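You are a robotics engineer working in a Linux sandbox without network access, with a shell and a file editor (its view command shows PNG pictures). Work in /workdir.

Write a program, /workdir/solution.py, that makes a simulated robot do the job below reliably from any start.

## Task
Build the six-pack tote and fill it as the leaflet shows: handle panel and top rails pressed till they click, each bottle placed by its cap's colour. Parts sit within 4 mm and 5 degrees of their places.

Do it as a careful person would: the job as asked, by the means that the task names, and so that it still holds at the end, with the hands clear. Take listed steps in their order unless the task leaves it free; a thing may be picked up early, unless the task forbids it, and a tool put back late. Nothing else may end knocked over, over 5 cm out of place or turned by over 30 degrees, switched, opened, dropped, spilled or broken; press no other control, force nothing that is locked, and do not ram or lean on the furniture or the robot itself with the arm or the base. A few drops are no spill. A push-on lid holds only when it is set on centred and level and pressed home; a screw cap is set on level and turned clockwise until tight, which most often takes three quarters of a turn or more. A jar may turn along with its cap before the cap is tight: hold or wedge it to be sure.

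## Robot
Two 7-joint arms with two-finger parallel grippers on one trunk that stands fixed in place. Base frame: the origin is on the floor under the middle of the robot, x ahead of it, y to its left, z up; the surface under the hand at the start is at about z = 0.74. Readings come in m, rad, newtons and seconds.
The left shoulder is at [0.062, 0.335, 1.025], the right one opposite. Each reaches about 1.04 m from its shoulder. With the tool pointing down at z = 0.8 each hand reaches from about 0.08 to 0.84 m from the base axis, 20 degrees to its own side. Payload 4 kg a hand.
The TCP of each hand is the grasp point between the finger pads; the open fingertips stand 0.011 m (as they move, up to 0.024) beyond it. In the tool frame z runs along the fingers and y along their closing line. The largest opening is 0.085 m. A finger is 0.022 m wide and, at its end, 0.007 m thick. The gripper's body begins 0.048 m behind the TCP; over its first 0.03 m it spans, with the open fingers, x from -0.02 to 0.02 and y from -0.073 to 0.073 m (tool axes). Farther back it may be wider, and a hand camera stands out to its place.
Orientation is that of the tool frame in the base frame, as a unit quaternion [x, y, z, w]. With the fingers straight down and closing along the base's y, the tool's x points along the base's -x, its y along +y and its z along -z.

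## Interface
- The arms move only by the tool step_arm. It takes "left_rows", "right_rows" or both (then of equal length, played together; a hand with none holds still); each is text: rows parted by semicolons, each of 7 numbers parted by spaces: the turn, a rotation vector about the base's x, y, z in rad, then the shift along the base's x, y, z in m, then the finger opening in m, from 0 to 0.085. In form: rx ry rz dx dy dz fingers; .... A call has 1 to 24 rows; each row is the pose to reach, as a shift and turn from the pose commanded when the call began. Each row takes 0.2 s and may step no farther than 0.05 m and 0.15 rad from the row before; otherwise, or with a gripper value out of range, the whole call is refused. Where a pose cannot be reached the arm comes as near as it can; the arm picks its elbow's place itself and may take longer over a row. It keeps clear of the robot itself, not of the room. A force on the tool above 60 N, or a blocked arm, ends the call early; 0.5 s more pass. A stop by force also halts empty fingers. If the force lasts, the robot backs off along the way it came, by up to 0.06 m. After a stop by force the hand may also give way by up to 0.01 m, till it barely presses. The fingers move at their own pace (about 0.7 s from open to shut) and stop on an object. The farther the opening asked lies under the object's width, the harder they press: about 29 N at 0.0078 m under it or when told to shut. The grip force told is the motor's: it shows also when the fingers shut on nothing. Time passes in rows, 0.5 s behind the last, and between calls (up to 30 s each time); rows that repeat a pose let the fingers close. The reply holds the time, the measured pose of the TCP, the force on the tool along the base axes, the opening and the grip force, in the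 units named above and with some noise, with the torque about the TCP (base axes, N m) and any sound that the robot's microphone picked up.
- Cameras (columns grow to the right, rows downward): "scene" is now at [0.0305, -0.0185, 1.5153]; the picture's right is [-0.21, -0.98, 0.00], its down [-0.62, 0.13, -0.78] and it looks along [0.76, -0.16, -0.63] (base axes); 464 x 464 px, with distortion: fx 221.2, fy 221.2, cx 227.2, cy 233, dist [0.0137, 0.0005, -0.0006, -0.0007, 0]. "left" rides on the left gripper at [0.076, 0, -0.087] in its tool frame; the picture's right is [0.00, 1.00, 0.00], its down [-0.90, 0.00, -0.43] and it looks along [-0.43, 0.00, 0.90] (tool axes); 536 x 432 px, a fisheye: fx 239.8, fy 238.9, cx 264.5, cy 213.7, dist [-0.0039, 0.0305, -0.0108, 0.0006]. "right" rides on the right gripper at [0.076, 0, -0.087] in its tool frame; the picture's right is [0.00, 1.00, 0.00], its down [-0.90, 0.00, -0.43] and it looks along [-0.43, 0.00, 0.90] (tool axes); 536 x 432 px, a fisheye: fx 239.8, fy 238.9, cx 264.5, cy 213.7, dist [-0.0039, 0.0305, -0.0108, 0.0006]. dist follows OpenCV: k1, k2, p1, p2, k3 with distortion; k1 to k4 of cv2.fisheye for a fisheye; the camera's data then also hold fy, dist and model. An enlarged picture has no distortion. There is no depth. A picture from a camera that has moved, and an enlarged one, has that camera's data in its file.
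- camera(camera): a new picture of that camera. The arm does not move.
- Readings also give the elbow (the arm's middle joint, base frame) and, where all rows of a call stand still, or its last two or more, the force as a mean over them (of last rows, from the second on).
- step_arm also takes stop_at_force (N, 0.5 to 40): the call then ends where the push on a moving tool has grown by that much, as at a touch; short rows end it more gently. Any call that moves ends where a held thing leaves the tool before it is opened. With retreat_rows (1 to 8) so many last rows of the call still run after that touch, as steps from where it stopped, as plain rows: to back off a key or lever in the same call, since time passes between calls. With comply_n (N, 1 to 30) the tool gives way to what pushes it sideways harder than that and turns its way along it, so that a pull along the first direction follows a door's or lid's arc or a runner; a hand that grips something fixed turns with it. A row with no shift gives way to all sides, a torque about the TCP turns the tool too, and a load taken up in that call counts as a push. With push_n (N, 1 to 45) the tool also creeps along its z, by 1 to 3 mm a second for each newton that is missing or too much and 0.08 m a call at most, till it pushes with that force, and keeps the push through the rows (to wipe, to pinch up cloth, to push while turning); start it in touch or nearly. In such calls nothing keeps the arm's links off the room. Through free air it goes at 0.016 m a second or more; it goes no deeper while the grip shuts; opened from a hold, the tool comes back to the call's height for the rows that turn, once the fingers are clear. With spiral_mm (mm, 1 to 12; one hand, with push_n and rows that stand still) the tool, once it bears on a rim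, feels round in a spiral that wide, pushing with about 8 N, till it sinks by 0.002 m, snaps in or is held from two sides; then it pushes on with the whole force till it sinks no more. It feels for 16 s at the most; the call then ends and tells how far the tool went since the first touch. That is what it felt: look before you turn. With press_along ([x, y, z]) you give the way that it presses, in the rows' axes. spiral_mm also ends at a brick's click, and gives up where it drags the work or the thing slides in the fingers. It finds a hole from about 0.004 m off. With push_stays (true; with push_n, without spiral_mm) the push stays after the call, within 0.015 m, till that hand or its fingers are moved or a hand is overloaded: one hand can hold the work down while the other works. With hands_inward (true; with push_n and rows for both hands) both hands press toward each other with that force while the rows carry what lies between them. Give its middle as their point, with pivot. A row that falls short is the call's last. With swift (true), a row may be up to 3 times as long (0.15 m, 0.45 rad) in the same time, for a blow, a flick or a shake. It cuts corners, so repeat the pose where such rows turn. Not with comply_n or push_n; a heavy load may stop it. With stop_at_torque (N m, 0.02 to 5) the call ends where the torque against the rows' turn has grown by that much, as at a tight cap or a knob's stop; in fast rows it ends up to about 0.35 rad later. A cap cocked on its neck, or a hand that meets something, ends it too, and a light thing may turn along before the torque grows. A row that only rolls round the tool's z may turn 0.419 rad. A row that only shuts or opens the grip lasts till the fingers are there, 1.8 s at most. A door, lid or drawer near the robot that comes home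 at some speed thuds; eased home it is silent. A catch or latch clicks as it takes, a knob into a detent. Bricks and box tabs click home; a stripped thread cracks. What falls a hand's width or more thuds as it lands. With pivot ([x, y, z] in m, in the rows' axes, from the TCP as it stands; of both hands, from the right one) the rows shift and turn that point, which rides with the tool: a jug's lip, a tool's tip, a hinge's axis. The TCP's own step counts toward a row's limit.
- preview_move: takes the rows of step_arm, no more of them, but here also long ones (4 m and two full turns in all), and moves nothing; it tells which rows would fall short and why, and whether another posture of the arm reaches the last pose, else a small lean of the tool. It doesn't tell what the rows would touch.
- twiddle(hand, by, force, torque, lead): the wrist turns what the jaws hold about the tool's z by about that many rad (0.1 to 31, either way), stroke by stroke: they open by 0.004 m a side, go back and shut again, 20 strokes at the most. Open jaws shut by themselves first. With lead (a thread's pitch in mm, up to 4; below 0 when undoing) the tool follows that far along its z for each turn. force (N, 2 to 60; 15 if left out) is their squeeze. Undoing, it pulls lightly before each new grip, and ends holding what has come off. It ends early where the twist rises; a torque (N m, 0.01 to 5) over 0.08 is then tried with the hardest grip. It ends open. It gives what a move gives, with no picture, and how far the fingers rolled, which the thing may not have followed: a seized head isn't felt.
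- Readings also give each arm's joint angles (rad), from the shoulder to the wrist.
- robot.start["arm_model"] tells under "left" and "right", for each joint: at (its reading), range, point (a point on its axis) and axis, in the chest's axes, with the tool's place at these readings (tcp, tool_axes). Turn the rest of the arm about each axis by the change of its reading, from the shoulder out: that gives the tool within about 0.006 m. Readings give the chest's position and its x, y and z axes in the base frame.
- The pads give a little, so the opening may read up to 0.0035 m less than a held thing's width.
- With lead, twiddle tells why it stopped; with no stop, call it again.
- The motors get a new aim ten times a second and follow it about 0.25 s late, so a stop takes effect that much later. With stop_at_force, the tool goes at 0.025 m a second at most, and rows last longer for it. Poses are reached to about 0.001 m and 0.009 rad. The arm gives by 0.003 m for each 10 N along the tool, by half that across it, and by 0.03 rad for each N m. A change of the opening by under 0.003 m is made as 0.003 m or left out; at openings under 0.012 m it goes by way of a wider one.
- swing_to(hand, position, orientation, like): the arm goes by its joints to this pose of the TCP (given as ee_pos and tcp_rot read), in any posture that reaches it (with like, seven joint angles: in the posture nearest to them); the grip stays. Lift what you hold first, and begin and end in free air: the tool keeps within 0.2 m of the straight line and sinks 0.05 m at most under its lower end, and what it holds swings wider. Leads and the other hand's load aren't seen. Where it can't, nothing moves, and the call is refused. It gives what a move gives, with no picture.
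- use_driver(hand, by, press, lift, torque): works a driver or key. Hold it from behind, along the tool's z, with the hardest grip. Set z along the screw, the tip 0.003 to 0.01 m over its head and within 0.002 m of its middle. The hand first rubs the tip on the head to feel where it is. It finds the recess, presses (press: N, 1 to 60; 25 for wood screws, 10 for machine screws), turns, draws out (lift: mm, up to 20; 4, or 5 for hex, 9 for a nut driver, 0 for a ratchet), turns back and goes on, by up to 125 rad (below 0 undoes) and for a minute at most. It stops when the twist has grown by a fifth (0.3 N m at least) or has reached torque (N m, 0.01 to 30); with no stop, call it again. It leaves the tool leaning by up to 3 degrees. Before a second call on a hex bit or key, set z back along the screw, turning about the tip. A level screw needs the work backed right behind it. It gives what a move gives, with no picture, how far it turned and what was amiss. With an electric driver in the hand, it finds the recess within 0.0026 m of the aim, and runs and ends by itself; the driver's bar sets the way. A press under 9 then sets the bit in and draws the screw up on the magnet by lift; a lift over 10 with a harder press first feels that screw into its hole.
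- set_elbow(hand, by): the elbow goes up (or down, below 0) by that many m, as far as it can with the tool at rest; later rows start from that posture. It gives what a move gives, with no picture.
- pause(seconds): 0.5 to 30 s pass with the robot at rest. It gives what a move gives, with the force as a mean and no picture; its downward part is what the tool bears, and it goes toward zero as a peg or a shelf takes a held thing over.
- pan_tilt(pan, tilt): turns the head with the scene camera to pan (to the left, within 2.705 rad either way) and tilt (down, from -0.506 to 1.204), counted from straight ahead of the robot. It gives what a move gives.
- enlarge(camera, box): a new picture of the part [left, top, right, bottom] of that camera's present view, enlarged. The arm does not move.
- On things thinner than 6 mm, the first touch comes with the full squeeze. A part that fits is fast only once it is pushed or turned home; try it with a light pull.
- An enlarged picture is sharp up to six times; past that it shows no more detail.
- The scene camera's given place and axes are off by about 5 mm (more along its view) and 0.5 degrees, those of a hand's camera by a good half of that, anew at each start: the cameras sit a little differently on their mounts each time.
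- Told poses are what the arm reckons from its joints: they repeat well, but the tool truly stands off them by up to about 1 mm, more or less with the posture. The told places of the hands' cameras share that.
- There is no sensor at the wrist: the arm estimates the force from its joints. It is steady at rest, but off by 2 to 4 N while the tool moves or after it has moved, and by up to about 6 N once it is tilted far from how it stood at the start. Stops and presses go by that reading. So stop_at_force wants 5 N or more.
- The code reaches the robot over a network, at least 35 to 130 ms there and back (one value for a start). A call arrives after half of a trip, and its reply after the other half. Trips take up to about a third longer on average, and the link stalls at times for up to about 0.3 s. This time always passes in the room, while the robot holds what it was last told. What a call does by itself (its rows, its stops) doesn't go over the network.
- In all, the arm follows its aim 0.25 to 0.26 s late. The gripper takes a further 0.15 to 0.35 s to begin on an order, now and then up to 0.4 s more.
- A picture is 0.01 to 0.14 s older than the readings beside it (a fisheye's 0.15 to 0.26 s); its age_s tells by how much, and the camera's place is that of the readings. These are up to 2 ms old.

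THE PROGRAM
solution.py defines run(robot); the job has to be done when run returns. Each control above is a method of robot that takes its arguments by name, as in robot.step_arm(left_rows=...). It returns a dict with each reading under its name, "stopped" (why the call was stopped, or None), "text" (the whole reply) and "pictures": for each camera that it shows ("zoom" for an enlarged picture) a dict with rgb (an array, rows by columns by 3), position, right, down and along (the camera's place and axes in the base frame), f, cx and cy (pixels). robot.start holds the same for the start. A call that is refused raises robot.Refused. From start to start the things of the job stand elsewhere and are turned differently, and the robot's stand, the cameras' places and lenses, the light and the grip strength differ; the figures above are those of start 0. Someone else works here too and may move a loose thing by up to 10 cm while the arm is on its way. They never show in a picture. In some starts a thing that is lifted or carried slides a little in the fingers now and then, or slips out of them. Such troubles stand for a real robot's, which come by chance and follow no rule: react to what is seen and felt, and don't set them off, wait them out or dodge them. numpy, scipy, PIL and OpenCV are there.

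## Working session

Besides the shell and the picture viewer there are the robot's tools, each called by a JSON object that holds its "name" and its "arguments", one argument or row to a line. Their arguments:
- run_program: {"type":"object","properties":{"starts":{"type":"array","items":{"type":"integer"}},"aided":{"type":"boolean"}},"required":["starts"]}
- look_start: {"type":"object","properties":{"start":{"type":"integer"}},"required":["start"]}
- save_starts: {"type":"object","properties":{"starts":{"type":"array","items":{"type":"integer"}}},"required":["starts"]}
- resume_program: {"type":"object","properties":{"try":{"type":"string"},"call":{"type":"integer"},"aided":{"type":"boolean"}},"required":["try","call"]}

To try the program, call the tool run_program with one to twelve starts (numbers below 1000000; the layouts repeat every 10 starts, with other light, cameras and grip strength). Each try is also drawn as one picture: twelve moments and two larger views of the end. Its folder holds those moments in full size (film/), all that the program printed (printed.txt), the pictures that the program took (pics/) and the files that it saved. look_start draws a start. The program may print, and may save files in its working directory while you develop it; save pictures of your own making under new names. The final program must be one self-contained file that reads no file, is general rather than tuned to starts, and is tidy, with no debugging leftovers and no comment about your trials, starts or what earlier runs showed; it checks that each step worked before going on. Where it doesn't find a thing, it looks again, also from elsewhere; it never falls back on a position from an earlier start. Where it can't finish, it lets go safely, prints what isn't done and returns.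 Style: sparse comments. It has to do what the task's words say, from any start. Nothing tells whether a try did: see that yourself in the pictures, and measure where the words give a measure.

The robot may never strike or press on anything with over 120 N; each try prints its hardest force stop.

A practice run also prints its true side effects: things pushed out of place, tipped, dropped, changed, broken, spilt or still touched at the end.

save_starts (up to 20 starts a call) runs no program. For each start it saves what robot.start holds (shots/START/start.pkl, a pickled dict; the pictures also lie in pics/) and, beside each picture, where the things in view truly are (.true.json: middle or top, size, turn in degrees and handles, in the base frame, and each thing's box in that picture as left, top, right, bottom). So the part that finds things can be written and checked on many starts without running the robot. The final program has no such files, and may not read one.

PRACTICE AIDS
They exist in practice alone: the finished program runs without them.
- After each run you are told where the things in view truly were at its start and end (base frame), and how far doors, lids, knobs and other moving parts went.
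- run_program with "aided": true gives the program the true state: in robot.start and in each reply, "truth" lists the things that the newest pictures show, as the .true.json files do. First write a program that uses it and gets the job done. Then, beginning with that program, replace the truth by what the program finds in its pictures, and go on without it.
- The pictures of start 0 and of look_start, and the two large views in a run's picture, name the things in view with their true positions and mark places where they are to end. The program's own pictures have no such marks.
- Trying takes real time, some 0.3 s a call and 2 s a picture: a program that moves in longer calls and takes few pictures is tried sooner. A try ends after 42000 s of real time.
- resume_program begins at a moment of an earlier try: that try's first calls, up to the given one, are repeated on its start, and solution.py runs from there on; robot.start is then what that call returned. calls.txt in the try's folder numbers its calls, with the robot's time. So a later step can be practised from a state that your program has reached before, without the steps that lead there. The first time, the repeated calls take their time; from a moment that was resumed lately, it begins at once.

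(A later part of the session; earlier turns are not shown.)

```bash
cd /workdir; cat src/g_bench.py
```

```text
# ---------------------------------------------------------------- knowing where things are

ON_TABLE = spread(5, 5, 0.5, 0.1, 0.1, 3)
IN_RACK = spread(3, 0.7, 0.4, 0.6, 0.2, 0.4)
ANYHOW = spread(5, 5, 5, 4, 4, 4)
CAMERA_DOUBT = spread(0.6, 0.6, 0.8, 0.12, 0.12, 0.12)


class Bench:
    def __init__(self, robot):
        self.robot = robot
        self.arms = {name: Arm(robot, name) for name in HANDS}
        self.eyes = Eyes(robot, self.arms)
        self.things, self.lost, self.height = [], [], 0.74
        self.rng = np.random.default_rng(0)

    def family(self, thing):
        root = thing.base or thing
        return [root] + [t for t in self.things if t.base is root]

    def around(self, *but):
        """The table and everything on it or held over it, but for these things."""
        return pieces_of(t for t in self.things if t not in but) + [(self.table, flat(0, 0, self.height - 5 * MM))]

    def other(self, arm):
        return next(a for a in self.arms.values() if a is not arm)

    def on_table(self, points, margin):
        return np.array([cv2.pointPolygonTest(self.rim, (float(p[0]), float(p[1])), True) > margin for p in points])

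    def travel(self, arm, goal, speed=0.04):
        other = self.other(arm)
        if arm.swivel(goal) and not arm.load and not arm.swivel(arm.aim):
            self.park(other)
            self.park(arm)
            arm.swing(pose((*goal[:2, 3], self.height + 0.34), goal[:3, :3]), OUTWARD)
        stops = route(arm, goal, self.around(arm.load) + other.pieces())
        if not stops and not other.resting:
            self.travel(other, other.rest)
            stops = route(arm, goal, self.around(arm.load) + other.pieces())
        if not stops:
            raise Trouble(f"the {arm.name} arm has no free way")
        for stop in stops:
            stopped = arm.move(stop, speed=speed)
            if not stopped and not arm.arrived:
                note("missed", arm.name, apart(arm.T, stop), stop, arm.q)
                stopped = arm.send([stop] * 3)
            if stopped or not arm.arrived:
                arm.aim = arm.T
                raise Trouble(f"the {arm.name} arm did not arrive: {stopped}")
            arm.raise_elbow()

    def park(self, arm):
        if not arm.resting:
            try:
                self.travel(arm, arm.rest)
            except Trouble:
                self.withdraw(arm)
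        if arm.wound:
            arm.swing(arm.rest)

    def withdraw(self, arm):
        """Lifts a hand that has no straight way back well over everything, and swings it to rest."""
        arm.move(shifted(arm.aim, 0.03 * UP), speed=0.01, stop_at_force=10)
        for _ in range(8):
            if arm.T[2, 3] < self.height + 0.36:
                arm.move(shifted(arm.aim, (-0.01 * (arm.T[0, 3] > 0.6), 0, 0.05)), speed=0.02, stop_at_force=10)
        arm.swing(arm.rest)

    def park_free(self):
        for arm in self.arms.values():
            if not arm.load:
                self.park(arm)

    def peer(self, arm, point, heading, lean, distance):
        """Points a hand's camera at a place, from as near to this direction as the arm has room for."""
        T = backed(pose(point, pointing(heading, lean)), distance)
        while arm.posture(T)[0] > LONGEST - 0.02:
            T = shifted(T, -0.01 * unit((arm.wrist(T) - arm.shoulder) * (1, 1, 0)))
        while gap(hand_at(T, WIDE), self.around(), 0.04) < 0.035:
            T = shifted(T, (-0.005, 0, 0.01))
        self.travel(arm, T)

    def find_table(self):
        view = self.eyes.look("scene")
        places = grid(np.array([0.8, 0]), 0.96, 0.012)
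        points = np.c_[places, np.full(len(places), self.height)][np.abs(places[:, 0] - 0.8) < 0.5]
        self.eyes.balance(view, points)
        pixels = view.project(points)
        blue = (view.likeness(view.colours(pixels), "table") > 0.5) & view.inside(pixels)
        mask = cv2.morphologyEx(blue.reshape(-1, 161).astype(np.uint8), cv2.MORPH_OPEN, np.ones((3, 3)))
        count, labels, stats, _ = cv2.connectedComponentsWithStats(cv2.dilate(mask, np.ones((5, 5))))
        if count < 2:
            raise Trouble("the table is not in view")
        top = points[(labels * mask).ravel() == 1 + stats[1:, cv2.CC_STAT_AREA].argmax()]
        self.rim = cv2.boxPoints(cv2.minAreaRect(top[:, :2].astype(np.float32)))
        self.table = Shape("table").solid([(*corner / MM, z) for corner in self.rim for z in (-40, 0)])
        self.top = points[self.on_table(points, 0.01)]

    def overview(self):
        corners = apply(flat(0, 0, self.height), self.table.hull)
        return self.eyes.look("scene", np.vstack([corners, corners + 0.15 * UP]))

    def seek(self, things, view, places, others):
        """Searches a view for things that move as one; tells how well they match."""
        body = Body(LEAFLET_FOOT, things[0].T) if things[0].pieces is LEAFLET else together(things)
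        period = 1 if things[0].round else 360 if len(things) > 1 else 84 if body.pieces is LEAFLET_FOOT else 180
        yaws = yaw_of(body.T) + np.arange(-period / 2, period / 2, 6) + (period == 1) / 2
        match = search(body, view, places, yaws, others)
        put(things, body.T)
        return match

    def measure(self, things, views, doubt=ON_TABLE, reach=(6, 2, 1.2)):
        """Fits things that move as one; tells what share of their edges is found."""
        body = together(things, doubt * (1, 1, 1, 1, 1, 0.001) if things[0].round else doubt)
        fit(views, [body], self.around(*things), reach, CAMERA_DOUBT if len(views) > 1 else None)
        if body.support > 0.4:
            put(things, body.T)
        return body.support * (body.seen > 15)

    def locate(self, thing):
        """Finds a thing afresh with the scene camera, near where it last was."""
        things = self.family(thing)
        corners = together(things).corners()
        view = self.eyes.look("scene", corners, 0.04)
        before = things[0].T
        best = self.measure(things, [view], reach=(12, 4, 1.5)), things[0].T
        if best[0] < 0.75:
            places = grid(before[:3, 3], 0.132, 0.012)
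            view = self.eyes.look("scene", corners, 0.14)
            if self.seek(things, view, places[self.on_table(places, 0)], self.around(*things)[:-1]) > 0.3:
                support = self.measure(things, [self.eyes.look("scene", together(things).corners(), 0.02)])
                best = max(best, (support, things[0].T), key=lambda pair: pair[0])
        if best[0] < 0.8:
            note("located", things[0].name, best[0], best[1])
        put(things, best[1] if best[0] > 0.55 else before)
        return best[0] > 0.55

    def viewpoints(self):
        """Views of the table: from the head, then from each free hand."""
        yield self.overview()
        x, y, z = self.top.mean(0)
        for arm in self.arms.values():
            for aside, heading in ((0.4, 0), (0.1, -30)) if not arm.load else ():
                self.travel(arm, pose((x - 0.18, y + aside * arm.side, z + 0.4), pointing(heading * arm.side, 45)))
                yield self.eyes.look(arm.name)
            self.park_free()

    def hunt(self, things):
        """Searches the whole table for things that move as one."""
        before = things[0].T
        for view in self.viewpoints():
            if self.seek(things, view, self.taken(view), self.around(*things)[:-1]) > 0.3:
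                if self.measure(things, [self.eyes.look(view.camera, together(things).corners(), 0.03)], reach=(12, 4, 1.5)) > 0.6:
                    note("hunted", things[0].name, view.camera, things[0].T)
                    return True
        put(things, before)
        return False

    def taken(self, view):
        """The places on the table where a view shows something else than its top."""
        pixels = view.project(self.top)
        return self.top[(view.likeness(view.colours(pixels), "table") < 0.5) & view.inside(pixels), :2]

    def find(self, thing):
        self.park_free()
        if not (self.locate(thing) or self.hunt(self.family(thing))):
            raise Trouble(f"the {thing.name} is not to be seen")

    def match(self, thing, views, guesses, least=25):
        """Fits a part from several guesses of its pose and takes the best; tells what share of its edges is found."""
        middle = pose(thing.shape.ball[0])
        bodies = [Body(thing.placed(inv(middle)), T @ middle, ANYHOW * (1, 1, 1, 1, 1, 0.001 if thing.round else 1)) for T in guesses]
        for body in bodies:
            fit(views, [body], self.around(thing), (10, 3, 1.2))
        marks = [body.seen * (body.support - 0.45) for body in bodies]
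        best = next(body for body, mark in zip(bodies, marks) if mark >= max(marks) - 0.04 * abs(max(marks)))
        note("match", thing.name, best.support, best.seen, np.sort(np.round(marks))[::-1][:5], bodies.index(best), best.T)
        if best.support > 0.55 and best.seen > least:
            thing.T = best.T @ inv(middle)
            return best.support
        return 0

    def settle(self, thing, views):
        """Takes a part that is found nearly flat on a level top to lie exactly on it."""
        T = levelled(thing.T, thing.shape.ball[0])
        points = apply(T, (thing.shape.skin[0] - thing.shape.ball[0]) * (0.9, 0, 0.85) + thing.shape.ball[0])
        depths = Relief(self.around(thing), self.height).rise(points[:, None]) + thing.shape.hull[:, 1].max()
        if abs(thing.T[2, 1]) > 0.998 and abs(depths.max()) < 4 * MM and np.median(depths) > depths.max() - MM and not thing.round:
            thing.T = raised(T, depths.max())
            self.measure([thing], views, spread(2, 0.2, 2, 0.1, 1, 0.1), (2, 1.2))

    def read_name(self, slat, views):
        """Turns the pose of a name slat over if its lettering, whose small letters lie below the middle, is upside down."""
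        upright = 0
        for view in views:
            eye = apply(inv(slat.T), view.T[:3, 3])
            rows = apply(slat.T, np.array([[(x, 3 * np.sign(eye[1]), 16 + side * z) for x in range(-60, 61, 2) for z in (4.5, 6)]
                                           for side in (-1, 1)]) * MM)
            shown = np.all([view.inside(view.project(row)) & ~hidden(view.T[:3, 3], row, self.around(slat) + view.blockers, MM)
                            for row in rows], 0)
            low, high = (view.colours(view.project(rows))[..., 0] * shown).sum(1) + 300
            upright += (low - high) / (low + high) * max(abs(unit(eye)[1]) - 0.3, 0)
        note("lettering", upright)
        if upright < -0.03:
            slat.T = tilted(slat.T, slat.shape.ball[0], 180)

    def lose(self, thing):
        thing.base = thing.seat = thing.bound = None
        thing.fallen, thing.fitted = True, False
        self.things.remove(thing)
        self.lost.append(thing)

    def track(self, thing):
        """Finds how a part has come to rest after a fall."""
        shape, known, overview, fell_at = thing.shape, self.around(), self.overview(), thing.T
        relief, views = Relief(known, self.height), []
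        likely = [thing.origin] + landings(shape, fell_at, relief)
        for heading, lean, trace in ((45, 22, thing.trace), (0, 40, thing.trace), (90, 15, ())):
            clues = [Clues(overview, shape.colour, known, *trace)] + [Clues(view, shape.colour, known) for view in views]
            guess = rummage(shape, clues, relief, self.rng, likely)[:1]
            spot = apply(guess[0] if guess and coverage(shape, clues, guess) > 4e-4 else fell_at, shape.ball[0])
            spot[2] = min(spot[2], self.height + 0.06)
            box = spot + np.array(list(product((-0.13, 0.13), (-0.13, 0.13), (-0.03, 0.06))))
            fresh = [self.eyes.look("scene", box)]
            for arm in self.arms.values():
                with suppress(Trouble):
                    self.peer(arm, spot, -heading * arm.side, lean, 0.22)
                    fresh.append(self.eyes.look(arm.name, box))
                self.park(arm)
            clues += [Clues(view, shape.colour, known) for view in fresh]
            views += fresh
            guesses = [T @ flip for T in rummage(shape, clues, relief, self.rng, likely) for flip in shape.unlike]
            support = self.match(thing, views, likely + guesses, 80)
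            if support > 0.8 or support > 0.65 and coverage(shape, clues, [thing.T]) > 8e-4:
                self.match(thing, views, [thing.T @ flip for flip in shape.unlike])
                self.settle(thing, views)
                note("TRACKED", thing.name, thing.T, coverage(shape, clues, [thing.T]) * 1e4)
                thing.T = max((thing.T @ flip for flip in shape.flips[0]), key=lambda T: T[2, 2])
                if thing.kind is NAMED:
                    self.read_name(thing, views)
                if (thing.kind is TOP_RAIL or thing.round) and thing.T[2, 2] > 0.995 and thing.T[2, 3] < self.height + 4 * MM:
                    thing.T, thing.fallen = flat(*thing.T[:2, 3], self.height, yaw_of(thing.T)), False
                self.lost.remove(thing)
                return self.things.append(thing)
            thing.T = fell_at
        raise Trouble(f"the {thing.name} is not to be seen")

    def review(self):
        """Looks whether the things still stand where they did, and finds those that do not."""
        self.park_free()
        if self.lost:
            self.locate(self.floor)
            tote = self.family(self.floor)
            view = self.eyes.look("scene", together(tote).corners())
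            locked = any(thing.kind is HANDLE_PANEL and thing.fitted for thing in tote)
            for thing in () if locked else tote[1:]:
                body = Body(thing.pieces, thing.T, spread(1.5, 1.5, 1, 1, 1, 1))
                fit([view], [body], self.around(thing), (4, 1.5), spacing=4)
                note("still", thing.name, body.support, body.seen)
                if body.support < 0.3 and body.seen > 60:
                    self.lose(thing)
        view = self.overview()
        for thing in self.at_rest():
            if not thing.base:
                things = self.family(thing)
                body = together(things, ON_TABLE * 0.3)
                fit([view], [body], self.around(*things), (2,), spacing=3)
                if body.support < 0.72 and body.seen > 25:
                    if not self.locate(thing) and thing.kind and body.support < 0.4:
                        self.lose(thing)
                    if thing in self.lost or apart(thing.origin, thing.T)[0] > 5:
                        note("MOVED", thing.name, thing in self.lost, body.support, thing.origin, thing.T)
        for thing in self.lost[:]:
            self.track(thing)
        for thing in self.at_rest():
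            thing.origin, thing.trace = thing.T, (view, thing.placed())

    def at_rest(self):
        return [t for t in self.things if not t.fallen and all(t is not arm.load for arm in self.arms.values())]

    def read_cap(self, bottle):
        rim = apply(bottle.T, [about(2, a) @ (r * MM, 0, z * MM) for a in np.arange(16) * np.pi / 8 for r, z in ((9, 228), (14, 226))])
        view = self.eyes.look("scene", rim)
        r, g, b = np.log(view.colours(view.project(rim)) / view.white + 4).mean(0)
        hues = {"yellow": (r + g) / 2 - b, "red": 1.3 * (r - g), "blue": b - r}
        bottle.kind = BOTTLES[max(hues, key=hues.get)]
        if bottle.name != bottle.kind.name or sorted(hues.values())[1] > 0.7 * max(hues.values()):
            note("CAP", bottle.name, hues)
        bottle.name, bottle.pieces = bottle.kind.name, bottle_pieces(bottle.shape.colour)

    def survey(self):
        self.things = []
        for arm in self.arms.values():
            arm.send([shifted(arm.aim, s * ((0.42, 0.3 * arm.side, 1.15) - arm.aim[:3, 3])) for s in np.linspace(0, 1, 15)[1:]])
            arm.swing(arm.rest)
        self.find_table()
        x, y, z = self.top.mean(0) - self.eyes.place("scene")[:3, 3]
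        self.robot.pan_tilt(pan=np.arctan2(y, x), tilt=np.arctan2(-z, np.hypot(x, y)))
        self.find_table()

        def rack(name, shape, kinds, pitch, foot):
            base = Thing(name, shape, level)
            return [base] + [part(kind, level @ flat(0, (i - (len(kinds) - 1) / 2) * pitch, foot, 0), base)
                             for i, kind in enumerate(kinds)]

        level = flat(*self.top.mean(0))
        self.floor = Thing("floor", FLOOR, shifted(level, FLOOR_HEIGHT * MM * UP))
        self.leaflet = Thing("leaflet", LEAFLET, level)
        groups = [[self.floor], [self.leaflet],
                  rack("panel rack", PANEL_RACK, [CROSS_DIVIDER] * 2 + [END_PANEL] * 2 + [HANDLE_PANEL], 0.038, 0.018),
                  rack("slat rack", SLAT_RACK, [PLAIN] * 2 + [NAMED] * 2 + [PLAIN] * 2, 0.034, 0.006)]
        groups += [[part(kind, level)] for kind in 2 * list(BOTTLES.values()) + 2 * [TOP_RAIL]]
        view = self.overview()
        for things in groups:
            if self.seek(things, view, self.taken(view), pieces_of(self.things)) < 0.3 and not self.hunt(things):
                raise Trouble(f"a {things[0].name} is not to be seen")
            self.things += things
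        self.floor.T = self.floor.T @ flat(0, 0, 0, wrap(yaw_of(self.floor.T), 180) - yaw_of(self.floor.T))
        self.calibrate()
        for thing, *_ in groups:
            self.find(thing)
            if thing.round:
                self.read_cap(thing)

    def calibrate(self):
        """Looks at the floor from several sides to learn how the cameras sit on their mounts."""
        sightings = []

        def sight(view):
            self.eyes.balance(view, self.top)
            body = Body(FLOOR, self.floor.T, spread(10, 10, 8, 1, 1, 2))
            fit([view], [body], self.around(self.floor), (20, 6, 2, 1.2))
            if body.support > 0.6 and body.seen > 40:
                sightings.append((view, body))

        sight(self.eyes.look("scene", self.floor.corners(), 0.03))
        seen_from = self.eyes.place("scene")
        for arm in self.arms.values():
            for heading, lean, height in ((20 * arm.side - 20, 45, 0.14), (-95 * arm.side, 25, 0.17), (-20 * arm.side, 10, 0.17)):
                self.peer(arm, self.floor.T[:3, 3], heading, lean, height)
                sight(self.eyes.look(arm.name))
            self.park(arm)
        if any(sum(view.camera == name for view, _ in sightings) < 2 for name in HANDS):
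            raise Trouble("the hand cameras do not find the floor")
        T = self.eyes.calibrate(sightings, self.floor.T)
        self.height = T[2, 3] - FLOOR_HEIGHT * MM
        change = self.eyes.place("scene") @ inv(seen_from)
        for thing in self.things:
            if not thing.base:
                to = change @ thing.T
                put(self.family(thing), flat(*to[:2, 3], self.height, yaw_of(to)))
        self.rim = apply(change, np.c_[self.rim, np.full(4, self.height)])[:, :2].astype(np.float32)
        self.floor.T = flat(*T[:3, 3], yaw_of(T))
        note("calibrated", self.floor.T, *[np.r_[m[:3] / MM, m[3:] / DEG] for m in self.eyes.mount.values()])

    def read_leaflet(self):
        """The cap colours of the plan from above, far row first, each row from the left."""
        for _ in range(3):
            spots = apply(self.leaflet.T @ LEANING, [(x * MM, 0, z * MM) for z in (61.6, 30.2) for x in (-97.5, -125.7, -154)])
            view = self.eyes.look("scene", spots, 0.04)
            maps = np.dstack([cv2.GaussianBlur(view.likeness(view.image, c), (0, 0), 2) for c in CAPS])
            shifts = grid(np.zeros(2), 30, 2)
            marks = view.colours(view.project(spots) + shifts[:, None], maps)
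            marks = marks[marks.max(2).sum(1).argmax()]
            colours = [CAPS[i] for i in marks.argmax(1)]
            note("leaflet", colours, marks.max(1))
            if marks.max(1).min() > 0.3 and sorted(colours) == sorted(2 * CAPS):
                return colours
            self.locate(self.leaflet)
        raise Trouble("the leaflet cannot be read")
```

```bash
cd /workdir; sed -n 1,470p src/h_job.py
```

```text
# ---------------------------------------------------------------- the job

IN_HAND = spread(4, 0.5, 4, 0.4, 3, 0.4)
IN_TOTE = spread(0.6, 0.5, 0.3, 0.4, 0.2, 0.3)
GROOVED = (HANDLE_PANEL, PLAIN, NAMED)
CLICKING = (HANDLE_PANEL, TOP_RAIL)
WOODWORK = ([(END_PANEL, flat(0, END_AT * MM, 0, 180)), (END_PANEL, flat(0, -END_AT * MM, 0))]
            + [(CROSS_DIVIDER, flat(0, side * DIVIDER_AT * MM, 0)) for side in (-1, 1)] + [(HANDLE_PANEL, flat(0, 0, 0, 90))]
            + [(kind, flat(side * SLAT_AT * MM, 0, level * SLAT_HEIGHT * MM, 90))
               for level, kind in enumerate((PLAIN, NAMED, PLAIN)) for side in (1, -1)])
RAILS = [(TOP_RAIL, flat(0, side * (END_AT + 3) * MM, WALL * MM)) for side in (-1, 1)]
CELLS = [flat(x * MM, y * MM, 0) for x in (36, -36) for y in (70, 0, -70)]


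def likes(kind, T):
    """The poses in which a part looks the same as at T."""
    yaws = range(0, 360, 15) if kind in BOTTLES.values() else [0] if kind is END_PANEL else [0, 180]
    return [(T @ flat(0, 0, 0, yaw), 0) for yaw in yaws]


def pushed_side(A, B):
    """The side, as a heading in its own frame, from which two fingers push a thing from A to B; None if they cannot."""
    step = (A - B)[:2, 3]
    against = math.atan2(step[1], step[0]) / DEG
    side = 90 * round((against - yaw_of(A)) / 90) % 360
    steady = np.linalg.norm(step) > 0.08 * abs(wrap(yaw_of(A) - yaw_of(B))) * DEG
    return side if steady and all(abs(wrap(against - yaw_of(T) - side)) < 22 for T in (A, B)) else None


def behind(shape, side):
    """Tool poses, in a flat thing's frame, with the open fingertips just over the table at one of its sides."""
    out, found = turn("z", side)[:, 0], []
    for lean, roll in product((0, 10, 20, 30, *range(35, 57, 3)), (0, 180)):
        corner = out * ((shape.hull @ out).max() + (np.ptp(shape.hull[:, 2]) - 3 * MM) * np.tan(lean * DEG) + 5 * MM)
        corner[2] = shape.hull[:, 2].min() + 3 * MM
        found.append((pose(corner, pointing(side, lean)) @ pose((0.011, 0, -0.011), turn("z", roll)), lean / 100))
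    return found


def fingertips_at(point, heading, lean):
    """The tool pose at which the closed fingertips bear on a point from above."""
    return pose(point, pointing(heading, lean)) @ pose((0.011 * (lean > 0), 0, -0.024))


def on_top(point, leans, step=30):
    """Tool poses with the closed fingertips on a point, each with a cost."""
    return [(fingertips_at(point, heading, lean), lean / 60) for heading, lean in product(range(0, 360, step), leans)]


class Job(Bench):
    def __init__(self, robot):
        super().__init__(robot)
        self.steps, self.setbacks, self.trouble = [], 0, None

    def loose(self, kind):
        return [t for t in self.things if t.kind is kind and t.seat is None]

    def standing(self, thing):
        return Stage([(thing.T, 0)], self.around(thing), [thing.kind.wide, thing.kind.thickness], 0.03, (0, OUTWARD), thing.away,
                     heavy=thing.round)

    def seated(self, kind, T, obstacles):
        return Stage(likes(kind, T), obstacles, [kind.loose, kind.thickness], kind.entry + 0.02)

    def plans(self, holds, first, last, arms=None):
        """After setbacks, chance has a say in the grasp, so that the same one does not fail again."""
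        holds = [(T, cost + 0.3 * min(self.setbacks, 4) * self.rng.random()) for T, cost in holds]
        return plans(arms or self.arms.values(), holds, first, last)

    def choose(self, holds, first, last, arms=None):
        return next(self.plans(holds, first, last, arms), None)

    @property
    def holder(self):
        return next((arm for arm in self.arms.values() if arm.load), None)

    # ------------------------------------------------------------ making room

    def clearance(self, pieces):
        """A function that tells how far points on the table are from these pieces and from its edge."""
        def cells(points):
            return np.clip((np.asarray(points)[..., :2] - (0.2, -1.2)) / 0.003, 0, (399, 799)).round().astype(np.int32)

        free = np.zeros((800, 400), np.uint8)
        cv2.fillConvexPoly(free, cells(self.rim), 1)
        for shape, T in pieces:
            cv2.fillConvexPoly(free, cv2.convexHull(cells(apply(T, shape.hull))), 0)
        distance = cv2.distanceTransform(free, cv2.DIST_L2, 5) * 0.003
        return lambda points: distance[cells(points)[..., 1], cells(points)[..., 0]]

    def work_place(self):
        """A pose for the floor at which the arms reach all of the tote, and its walls leave room to take the slats."""
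        clear = self.clearance(pieces_of(t for t in self.things if t not in self.family(self.floor) and t.kind is not TOP_RAIL))
        left, right = self.arms["left"], self.arms["right"]
        slats = np.reshape([apply(t.T, [(-0.03, 0, 0), (0.03, 0, 0)]) for t in self.loose(PLAIN)], (-1, 2, 3))

        def mark(T):
            way = min(clear(apply(between(self.floor.T, T, s), FLOOR.wires)).min() for s in (0.25, 0.5, 0.75))
            reach = min(left.slack(T @ pose((0, END_AT * MM, 0.125), pointing(0, 0))),
                        right.slack(T @ pose((SLAT_AT * MM, 0, 0.16), pointing(90, 7))))
            beside = (np.abs(apply(inv(T), slats)) - FLOOR.box[-1])[..., :2].max((1, 2)).min(initial=0.06)
            return (3 * min(way, 0.008) + 3 * min(clear(apply(T, FLOOR.wires)).min(), 0.028) + 2 * min(reach, 0.035) + beside
                    - 0.1 * apart(T, self.floor.T)[0] * MM - 0.015 * (pushed_side(self.floor.T, T) is None))

        places = [flat(*place, self.floor.T[2, 3], yaw_of(self.floor.T)) for place in grid(self.floor.T[:3, 3], 0.24, 0.008)
                  if 0.55 < place[0] < 0.72 and abs(place[1] + 0.15) < 0.2]
        best = max(places, key=mark)
        return best if mark(best) > mark(self.floor.T) + 0.018 else self.floor.T

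    def push_plan(self, thing, goals):
        """The best push to one of these goals, with two fingers behind a thing, from the side that suits the first of them."""
        side = pushed_side(thing.T, goals[0][0])
        goals = [(T, cost) for T, cost in goals if pushed_side(thing.T, T) == side]
        return side is not None and self.choose(behind(thing.shape, side), Stage([(thing.T, 0)], self.around(), [WIDE], 0.04),
                                                Stage(goals, self.around(*self.family(thing)), [WIDE], 0.04))

    def draw_plan(self, thing, goals):
        """The best way to take a flat thing to one of these goals, with the fingertips on a rail or hooked in the floor's middle slot."""
        holds = on_top(RAIL_HEIGHT * MM * UP, range(0, 61, 10))
        if thing is self.floor:
            holds = on_top((0, 0.013 * unit(offset(thing.T, goals[0][0])[:2])[1], -2 * MM), (30, 40, 50), 180)
        return self.choose(holds, Stage([(thing.T, 0)], self.around(thing), [0], 0.03),
                           Stage(goals, self.around(*self.family(thing)), [0], 0.03))

    def draw(self, arm, T, step):
        """Presses the closed fingertips on a thing at T and takes it along over the table."""
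        arm.move(raised(T, -0.006), speed=0.003, stop_at_force=6)
        arm.move(arm.aim, arm.aim, shifted(arm.aim, step), speed=0.005, push_n=7, press_along=[0, 0, -1])
        arm.move(raised(arm.aim, 0.05), speed=0.01)
        arm.resync()

    def push(self, thing, plan):
        """Slides a flat thing over the table, with two fingers behind it or the closed ones on top."""
        arm, stopped = plan.arm, None
        self.approach(thing, plan)
        T = thing.T @ plan.grasp
        arm.move(raised(T, 0.025))
        if plan.widths[0]:
            stopped = arm.move(T, speed=0.004, stop_at_force=6) or arm.move(
                plan.goal @ pose(-5 * MM * unit(plan.grasp[:3, 3] * (1, 1, 0))) @ plan.grasp, speed=0.005, stop_at_force=25)
            arm.move(raised(arm.aim, 0.045), speed=0.015)
        else:
            self.draw(arm, T, (plan.goal - thing.T)[:3, 3] * (1, 1, 0))
        put(self.family(thing), thing.T if stopped else plan.goal)
        self.find(thing)
        note("pushed", thing.name, bool(plan.widths[0]), T, plan.goal, thing.T)

    def stow(self, rail, floor, keep_free):
        """Brings a rail to a free place from which it can later be put on the tote at this floor pose."""
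        for dearest in 4 * [1.5] + 2 * [np.inf]:
            self.lay_rails()
            if self.rail_ready(rail, floor, keep_free, dearest):
                return
        raise Trouble("a top rail does not come within reach")

    def rail_ready(self, rail, floor, keep_free, dearest):
        """Tells whether a rail lies well enough; if not, moves it one step on."""
        others = [t for t in self.things if t not in (rail, *self.family(self.floor))]
        clear, line = self.clearance(pieces_of(others) + keep_free), np.outer(np.linspace(-0.08, 0.08, 9), (1, 0, 0))
        later = (self.around(rail, self.floor, *(t for t in others if t.base)) + [(FLOOR, floor)]
                 + [(kind.shape, floor @ seat) for kind, seat in WOODWORK])
        last = self.seated(TOP_RAIL, floor @ RAILS[0][1], later)

        def onward(spots):
            first = Stage(spots, later + [(RAIL, floor @ seat) for _, seat in RAILS], [TOP_RAIL.wide], 0.03)
            return next(plans(self.arms.values(), grasps(TOP_RAIL), first, last), None)

        def lift(spots):
            here, table = self.standing(rail), Stage([], self.around(rail), [TOP_RAIL.loose], 0.03)
            for _ in range(24 if self.choose(grasps(TOP_RAIL), here, anywhere()) else 0):
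                then = onward(spots[:200])
                if not then:
                    spots = spots[200:]
                    continue
                table.poses = likes(TOP_RAIL, then.start)
                plan = self.choose(grasps(TOP_RAIL), here, table)
                if plan:
                    return plan
                spots = [spot for spot in spots if apart(spot[0], then.start)[0] > 30 or apart(spot[0], then.start)[1] > 10]

        def slide_in(spots, planner):
            goals = [(T, 8 * min(np.linalg.norm(apply(T, line[2:-2]) - arm.shoulder, axis=1).min() for arm in self.arms.values()))
                     for T in spots if apart(T, rail.T)[0] > 30
                     and all(clear(apply(between(rail.T, T, s), line)).min() > min(room_now, 0.02) for s in (0.25, 0.5, 0.75))]
            return goals and planner(rail, sorted(goals, key=lambda goal: goal[1])[:150])

        room_now = clear(apply(rail.T, line)).min()
        plan = room_now > 0.022 and onward([(rail.T, 0)])
        if plan and plan.cost < dearest:
            return True
        places, spots = grid(rail.T[:3, 3], 0.4, 0.016), []
        for angle in range(-90, 90, 10):
            R = flat(0, 0, self.height, yaw_of(rail.T) + angle)
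            rooms = clear(places[:, None] + apply(R, line)[:, :2]).min(1)
            spots += [(shifted(R, (*place, 0)), 2 * np.linalg.norm(place - rail.T[:2, 3]) + 20 * max(0.045 - room, 0) + abs(angle) / 200)
                      for place, room in zip(places, rooms) if room > 0.025 and place[0] < 0.88]
        spots.sort(key=lambda spot: spot[1])
        carry = lift([(T, cost) for T, cost in spots if apart(T, rail.T)[0] > 40])
        slide = (not carry or carry.cost > 2) and slide_in([T for T, _ in spots if pushed_side(rail.T, T) in (90, 270)], self.push_plan)
        if not (slide or carry):
            slide = slide_in([T for T, _ in spots if apart(T, rail.T)[1] < 2], self.draw_plan)
        if slide:
            self.push(rail, slide)
        elif carry:
            self.take(rail, carry)
            self.put_down(carry.arm, carry.goal)
        elif not plan:
            raise Trouble("no hand gets at a top rail")
        return not (slide or carry)

    def make_room(self):
        """Draws the floor and the rails to where the arms can work on them."""
        for _ in range(4):
            self.lay_rails()
            goal = self.work_place()
            note("work place", goal)
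            if apart(goal, self.floor.T)[0] < 13:
                break
            swept = [(FLOOR, between(self.floor.T, goal, s)) for s in np.linspace(0, 1, 5)]
            for rail in self.loose(TOP_RAIL):
                if gap(rail.placed(), swept) < 0.012:
                    self.stow(rail, goal, swept)
            plan = self.push_plan(self.floor, [(goal, 0)]) or self.draw_plan(self.floor, [(goal, 0)])
            if not plan:
                raise Trouble("the floor is out of reach")
            self.push(self.floor, plan)
        else:
            raise Trouble("the floor does not slide")
        for rail in self.loose(TOP_RAIL):
            self.stow(rail, self.floor.T, self.floor.placed())

    # ------------------------------------------------------------ taking and putting

    def approach(self, thing, plan):
        """Brings the hand up to a thing and measures it from there."""
        arm, before = plan.arm, thing.T
        self.park(self.other(arm))
        arm.grip(plan.widths[0])
        self.travel(arm, thing.away(thing.T @ plan.grasp, 0.045))
        if arm.flipped:
            self.park(arm)
            raise Trouble(f"the {arm.name} arm has flipped over")
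        family = self.family(thing)
        views = [self.eyes.look(arm.name), self.eyes.look("scene", together(family).corners(), 0.02)]
        if thing.fallen:
            found = alone = self.match(thing, views, [thing.T @ flip for flip in thing.shape.unlike])
            self.settle(thing, views)
        else:
            found = self.measure(family, views)
            alone = self.measure([thing], views, IN_RACK, (3, 1.2)) if thing.base else found
        note("approach", thing.name, found, alone, offset(before, thing.T) / spread(1, 1, 1, 1, 1, 1))
        if not found and thing.fallen or thing.base and found > 0.6 and alone < 0.5:
            self.lose(thing)
        elif min(found, alone) < 0.5:
            self.find(thing)
        elif max(apart(before @ plan.grasp, thing.T @ plan.grasp)) < 12:
            return
        raise Trouble(f"the {thing.name} was not where it had been")

    def close_on(self, thing, plan):
        arm, T = plan.arm, thing.T @ plan.grasp
        arm.move(thing.away(T, 0.04))
        blocked = arm.move(T, speed=0.005, stop_at_force=8) and apart(arm.T, T)[0] > 2.5
        if blocked or not arm.seize(thing, plan.grasp, plan.widths[1]):
            note("no grip", blocked, arm.width / MM)
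            arm.grip(plan.widths[0])
            arm.move(thing.away(T, 0.045), speed=0.01)
            raise Trouble(f"the fingers did not close on the {thing.name}")
        note("took", arm.width / MM, arm.squeeze, offset(T, arm.T) / spread(1, 1, 1, 1, 1, 1))

    def take(self, thing, plan):
        arm = plan.arm
        self.approach(thing, plan)
        self.close_on(thing, plan)
        thing.base, thing.bound, thing.origin = None, None, thing.T
        if thing.round:
            self.draw_near(arm)
        for _ in range(6):
            rise = next((h for h in np.arange(0.03, 0.2, 0.005) if gap(thing.placed(raised(thing.T, h)), self.around(thing)) > 0.013), 0.03)
            arm.move(raised(arm.aim, rise), speed=0.008, **({"stop_at_force": 20} if thing.fallen else {}))
            if not thing.fallen or self.gauge(arm):
                break

    def draw_near(self, arm):
        """Brings a far bottle in just over the table, as the shoulder hardly lifts it at full stretch."""
        start = T = raised(arm.aim, 6 * MM)
        step, others = 5 * MM * unit((arm.shoulder - T[:3, 3]) * (1, 1, 0)), self.around(arm.load)[:-1]
        while arm.stretch(T) > 0.62 and gap(arm.pieces(T) + arm.load.placed(T @ arm.hold), others) > 0.015:
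            T = shifted(T, step)
        if T is not start:
            arm.move(start, T, speed=0.003)
            note("near", (T - start)[:3, 3] / MM, apart(arm.T, T))

    def swung(self, holder, angles):
        """The poses of a held part that has turned between the fingers."""
        return [tilted(holder.T, (0, 0, 0.017), angle) @ holder.hold for angle in angles]

    def slid(self, holder, view):
        """Guesses of how a held part sits after it has slid and turned between the fingers."""
        thing = holder.load
        if thing.round:
            return [T @ pose(by * UP) for T in self.swung(holder, range(-44, 45, 4)) for by in (-0.014, -0.005, 0.005, 0.014)]
        poses = [shifted(T, holder.T[:3, :3] @ (x, 0, z)) for T in self.swung(holder, range(-180, 180, 6))
                 for x, z in grid(np.array([0, 0.01]), 0.04, 0.008)]
        poses = [T for T in poses if thing.shape.holds(apply(inv(T) @ holder.T, PAD[::2] + (0, holder.width / 2 - 2 * MM, 0))).any()]
        order = np.argsort(-coverage(thing.shape, [Clues(view, thing.shape.colour, self.around(thing))], poses)) if poses else []
        return self.swung(holder, range(-90, 91, 9)) + [poses[i] for i in order[:24:2]]

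    def gauge(self, holder):
        """Measures how a part sits in the fingers; tells whether that is as it was thought."""
        thing, before = holder.load, holder.load.T
        views = [self.eyes.look("scene", thing.corners(), 0.05)]
        views += [self.eyes.look(name) for name, arm in self.arms.items() if not arm.resting]
        if self.match(thing, views, [thing.T @ flip for flip in thing.shape.unlike]) < 0.75:
            if not self.match(thing, views, [thing.T] + self.slid(holder, views[0])):
                raise Trouble(f"the {thing.name} is not seen in the hand")
        if thing.kind is NAMED and thing.fallen:
            self.read_name(thing, views)
        holder.hold = inv(holder.T) @ thing.T
        note("gauge", offset(before, thing.T) / spread(1, 1, 1, 1, 1, 1))
        return np.linalg.norm(apply(before - thing.T, thing.shape.hull), axis=1).max() < 0.01

    def slipped(self, arm):
        """Keeps a part that still hangs in the fingers after a slip; else takes the hand off it."""
        thing, arm.load = arm.load, None
        thing.bound, thing.fallen = None, True
        if abs(arm.grip(0) - arm.held_width) < (7 if thing.round else 3) * MM:
            arm.load, arm.held_width = thing, arm.width
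            if thing.round:
                arm.hold = arm.hold @ pose(-0.015 * UP)
                thing.T = arm.T @ arm.hold
            with suppress(Trouble):
                self.gauge(arm)
                if gap(thing.placed(), self.around(thing)) > 8 * MM:
                    return
            if thing.round:
                return
            arm.load = None
        self.lose(thing)
        arm.grip(min(arm.width + 0.012, WIDE))
        arm.move(raised(arm.aim, 0.05), speed=0.01)

    def release(self, arm):
        thing, arm.load = arm.load, None
        arm.grip(min(arm.held_width + thing.kind.loose - thing.kind.thickness + MM, WIDE))
        arm.move(raised(arm.aim, 0.045), speed=0.01)

    def put_down(self, arm, T):
        thing = arm.load
        if max(apart(raised(T, (thing.T - T)[2, 3]), thing.T)) > 2.5:
            self.travel(arm, raised(T, 0.03 if thing.round else 0.025) @ inv(arm.hold), 0.025)
        arm.carry(raised(T, -0.015 if thing.round else -MM), speed=0.003, stop_at_force=6)
        self.release(arm)
        if not (thing.round or thing.kind is TOP_RAIL and T[2, 2] > 0.99):
            return self.lose(thing)
        thing.T, thing.fallen = flat(*thing.T[:2, 3], self.height, yaw_of(thing.T)), False
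        if self.measure([thing], [self.eyes.look(arm.name)]) < 0.5:
            self.find(thing)

    def free_spots(self, thing, turns, width):
        """A stage of places on the bare table where a thing can be set down, turned in one of these ways."""
        clear, spots = self.clearance(self.around(thing)[:-1]), []
        for R in turns:
            corners = np.vstack([apply(pose(R=R) @ T, shape.wires[::4]) for shape, T in thing.pieces])
            middle = np.r_[corners[:, :2].mean(0), corners[:, 2].min()]
            places = np.vstack([self.top[::7], thing.T[:3, 3] + middle]) * (1, 1, 0) + self.height * UP - middle
            spots += [(pose(place, R), (20 if thing.round else 1) * np.linalg.norm((place - thing.T[:3, 3])[:2]) - 20 * min(room, 0.05))
                      for place, room in zip(places, clear(places[:, None] + corners).min(1)) if room > 0.015 and place[0] < 0.85]
        return Stage(sorted(spots, key=lambda spot: spot[1])[:120], self.around(thing), [min(width + 0.012, WIDE), width], 0.03)

    def set_aside(self, arm):
        """Puts what a hand holds down on the bare table."""
        thing = arm.load
        level = flat(0, 0, 0, yaw_of(thing.T)) if thing.T[2, 2] > 0.95 or thing.round else thing.T
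        spots = self.free_spots(thing, [turn("z", yaw) @ level[:3, :3] for yaw in (0, -30, 30, -60, 60)], arm.held_width)
        plan = self.choose([(inv(arm.hold), 0)], anywhere(), spots, [arm])
        if not plan:
            raise Trouble(f"there is no room to put the {thing.name} down")
        self.put_down(arm, plan.goal)

    # ------------------------------------------------------------ getting fallen parts back

    def pickings(self, thing, poses):
        """Ways to take a fallen part, at one of these poses, by whatever edges offer."""
        return merge(*(self.plans(holds, Stage(poses, self.around(thing), [min(width + 0.012, WIDE), width], 0.045, away=backed), anywhere())
                       for width, holds in pinches(thing.kind).items()), key=lambda plan: plan.cost)

    def meeting(self, thing, holder, grasp, width, last):
        """Where and how the other hand can take a part over; it has a goal if that grasp suits the last stage."""
        taker, kind, width = self.other(holder), thing.kind, min(width + 0.012, WIDE)
        beside = anywhere(hand_at(grasp, width) + hand_at(backed(grasp, 0.04), width), [kind.wide + 0.006, kind.thickness], 4 * MM)
        for holds, stage in ((grasps(kind), last), (pinches(kind)[kind.thickness], anywhere())):
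            tried = []
            for plan in islice(self.plans(holds, beside, stage, [taker]), 60):
                if all(apart(plan.grasp, other)[1] > 12 for other in tried) and len(tried) < 8:
                    tried.append(plan.grasp)
                    found = midair([(holder, grasp), (taker, plan.grasp)], thing, self.around(thing), self.height)
                    if found:
                        return plan._replace(cost=plan.cost + found[0] + 3 * (stage is not last), start=found[1],
                                             goal=plan.goal if stage is last else None)

    def hand_over(self, holder, last):
        """Passes a part from hand to hand till one holds it by its top edge, fit for the last stage."""
        thing = holder.load
        thing.fallen = True
        if thing.round:
            return self.go_on(holder, last)
        for _ in range(8):
            plan = self.meeting(thing, holder, inv(holder.hold), holder.held_width, last)
            if not plan:
                self.set_aside(holder)
                break
            taker = plan.arm
            note("MEET", holder.name, plan.cost, plan.start, plan.start @ inv(holder.hold), plan.start @ plan.grasp, plan.goal is not None)
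            self.park(taker)
            taker.grip(plan.widths[0])
            self.travel(holder, plan.start @ inv(holder.hold), 0.025)
            if not self.gauge(holder):
                continue
            self.travel(taker, backed(thing.T @ plan.grasp, 0.06))
            if not self.gauge(holder):
                continue
            self.close_on(thing, plan)
            holder.load = None
            holder.grip(min(holder.held_width + 0.012, WIDE))
            holder.move(backed(holder.aim, 0.06), speed=0.008)
            self.park(holder)
            holder = taker
            if self.gauge(holder) and plan.goal is not None:
                thing.bound, thing.fallen = inv(self.floor.T) @ plan.goal, False
                return
        raise Trouble(f"the {thing.name} does not pass from hand to hand")

    def go_on(self, arm, last):
        """Goes on with a bottle that has slid in the fingers if it is close to the tote; else sets it down to take it afresh."""
        bottle = arm.load
        close = self.clearance(self.floor.placed())(bottle.T[:3, 3]) < 0.04 and bottle.T[2, 3] > self.floor.T[2, 3] - 5 * MM
        plan = close and self.choose([(inv(arm.hold), 0)], anywhere(), last, [arm])
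        if not plan:
            self.set_aside(arm)
            raise Trouble(f"the {bottle.name} keeps sliding")
        bottle.bound, bottle.fallen = inv(self.floor.T) @ plan.goal, False

    def slides(self, thing):
        """Steps along the table that would give a fallen part more room, the best first."""
        known, points = self.around(thing), apply(thing.T, thing.shape.skin[0])
        relief, middle, face = Relief(known, self.height), points.mean(0), thing.T[:3, 1] * np.sign(thing.T[2, 1])
        level = levelled(thing.T, thing.shape.skin[0].mean(0)) if face[2] > 0.75 else thing.T
        clear = self.clearance([(shape, T) for shape, T in known if apply(T, shape.hull)[:, 2].max() > points[:, 2].min() + 3 * MM])
        lying, goals = apply(level, thing.shape.skin[0]), []
        for heading in math.atan2(face[1], face[0]) / DEG + (np.arange(0, 360, 15) if face[2] > 0.75 else np.r_[80:101:5, 260:281:5]):
            way = turn("z", heading)[:, 0]
            for distance in np.arange(0.03, min(leeway(np.vstack([points, apply(thing.T, thing.shape.wires)]), way, known), 0.19), 0.015):
                step = distance * way
                if not self.on_table([middle + step], 0.07)[0] and step[0] < 0:
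                    break
                cost = 3 * distance - 20 * min(clear(lying + step).min(), 0.06) + 8 * max((middle + step)[0] - 0.66, 0)
                rise = relief.rise((lying + step)[None])[0] * (face[2] > 0.75)
                goals.append((shifted(level, step + rise * UP), cost))
        goals = sorted(goals, key=lambda goal: goal[1])[:max(len(goals) // 2, 30):len(goals) // 60 + 1]
        for T in chain((plan.start for plan in islice(self.pickings(thing, goals), 8)), (T for T, _ in goals)):
            yield (T - level)[:3, 3] * (1, 1, 0)

    def drag(self, thing):
        """Slides a fallen part to where there is room to take it, with the closed fingertips on top of it or behind it."""
        points, normals = apply(thing.T, thing.shape.skin[0]), unit(thing.shape.skin[1]) @ thing.T[:3, :3].T
        wires, middle, back, tried = apply(thing.T, thing.shape.wires), points.mean(0), inv(thing.T), []
        tops = points[(normals[:, 2] > 0.85) & (np.ptp(wires[:, 2]) < 0.045)]
        tops = tops[np.argsort(np.linalg.norm((tops - middle)[:, :2], axis=1))[:25:3]]
        pressed = [(back @ T, cost + 20 * np.linalg.norm((point - middle)[:2])) for point in tops for T, cost in on_top(point, (0, 15, 30, 45))]
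```

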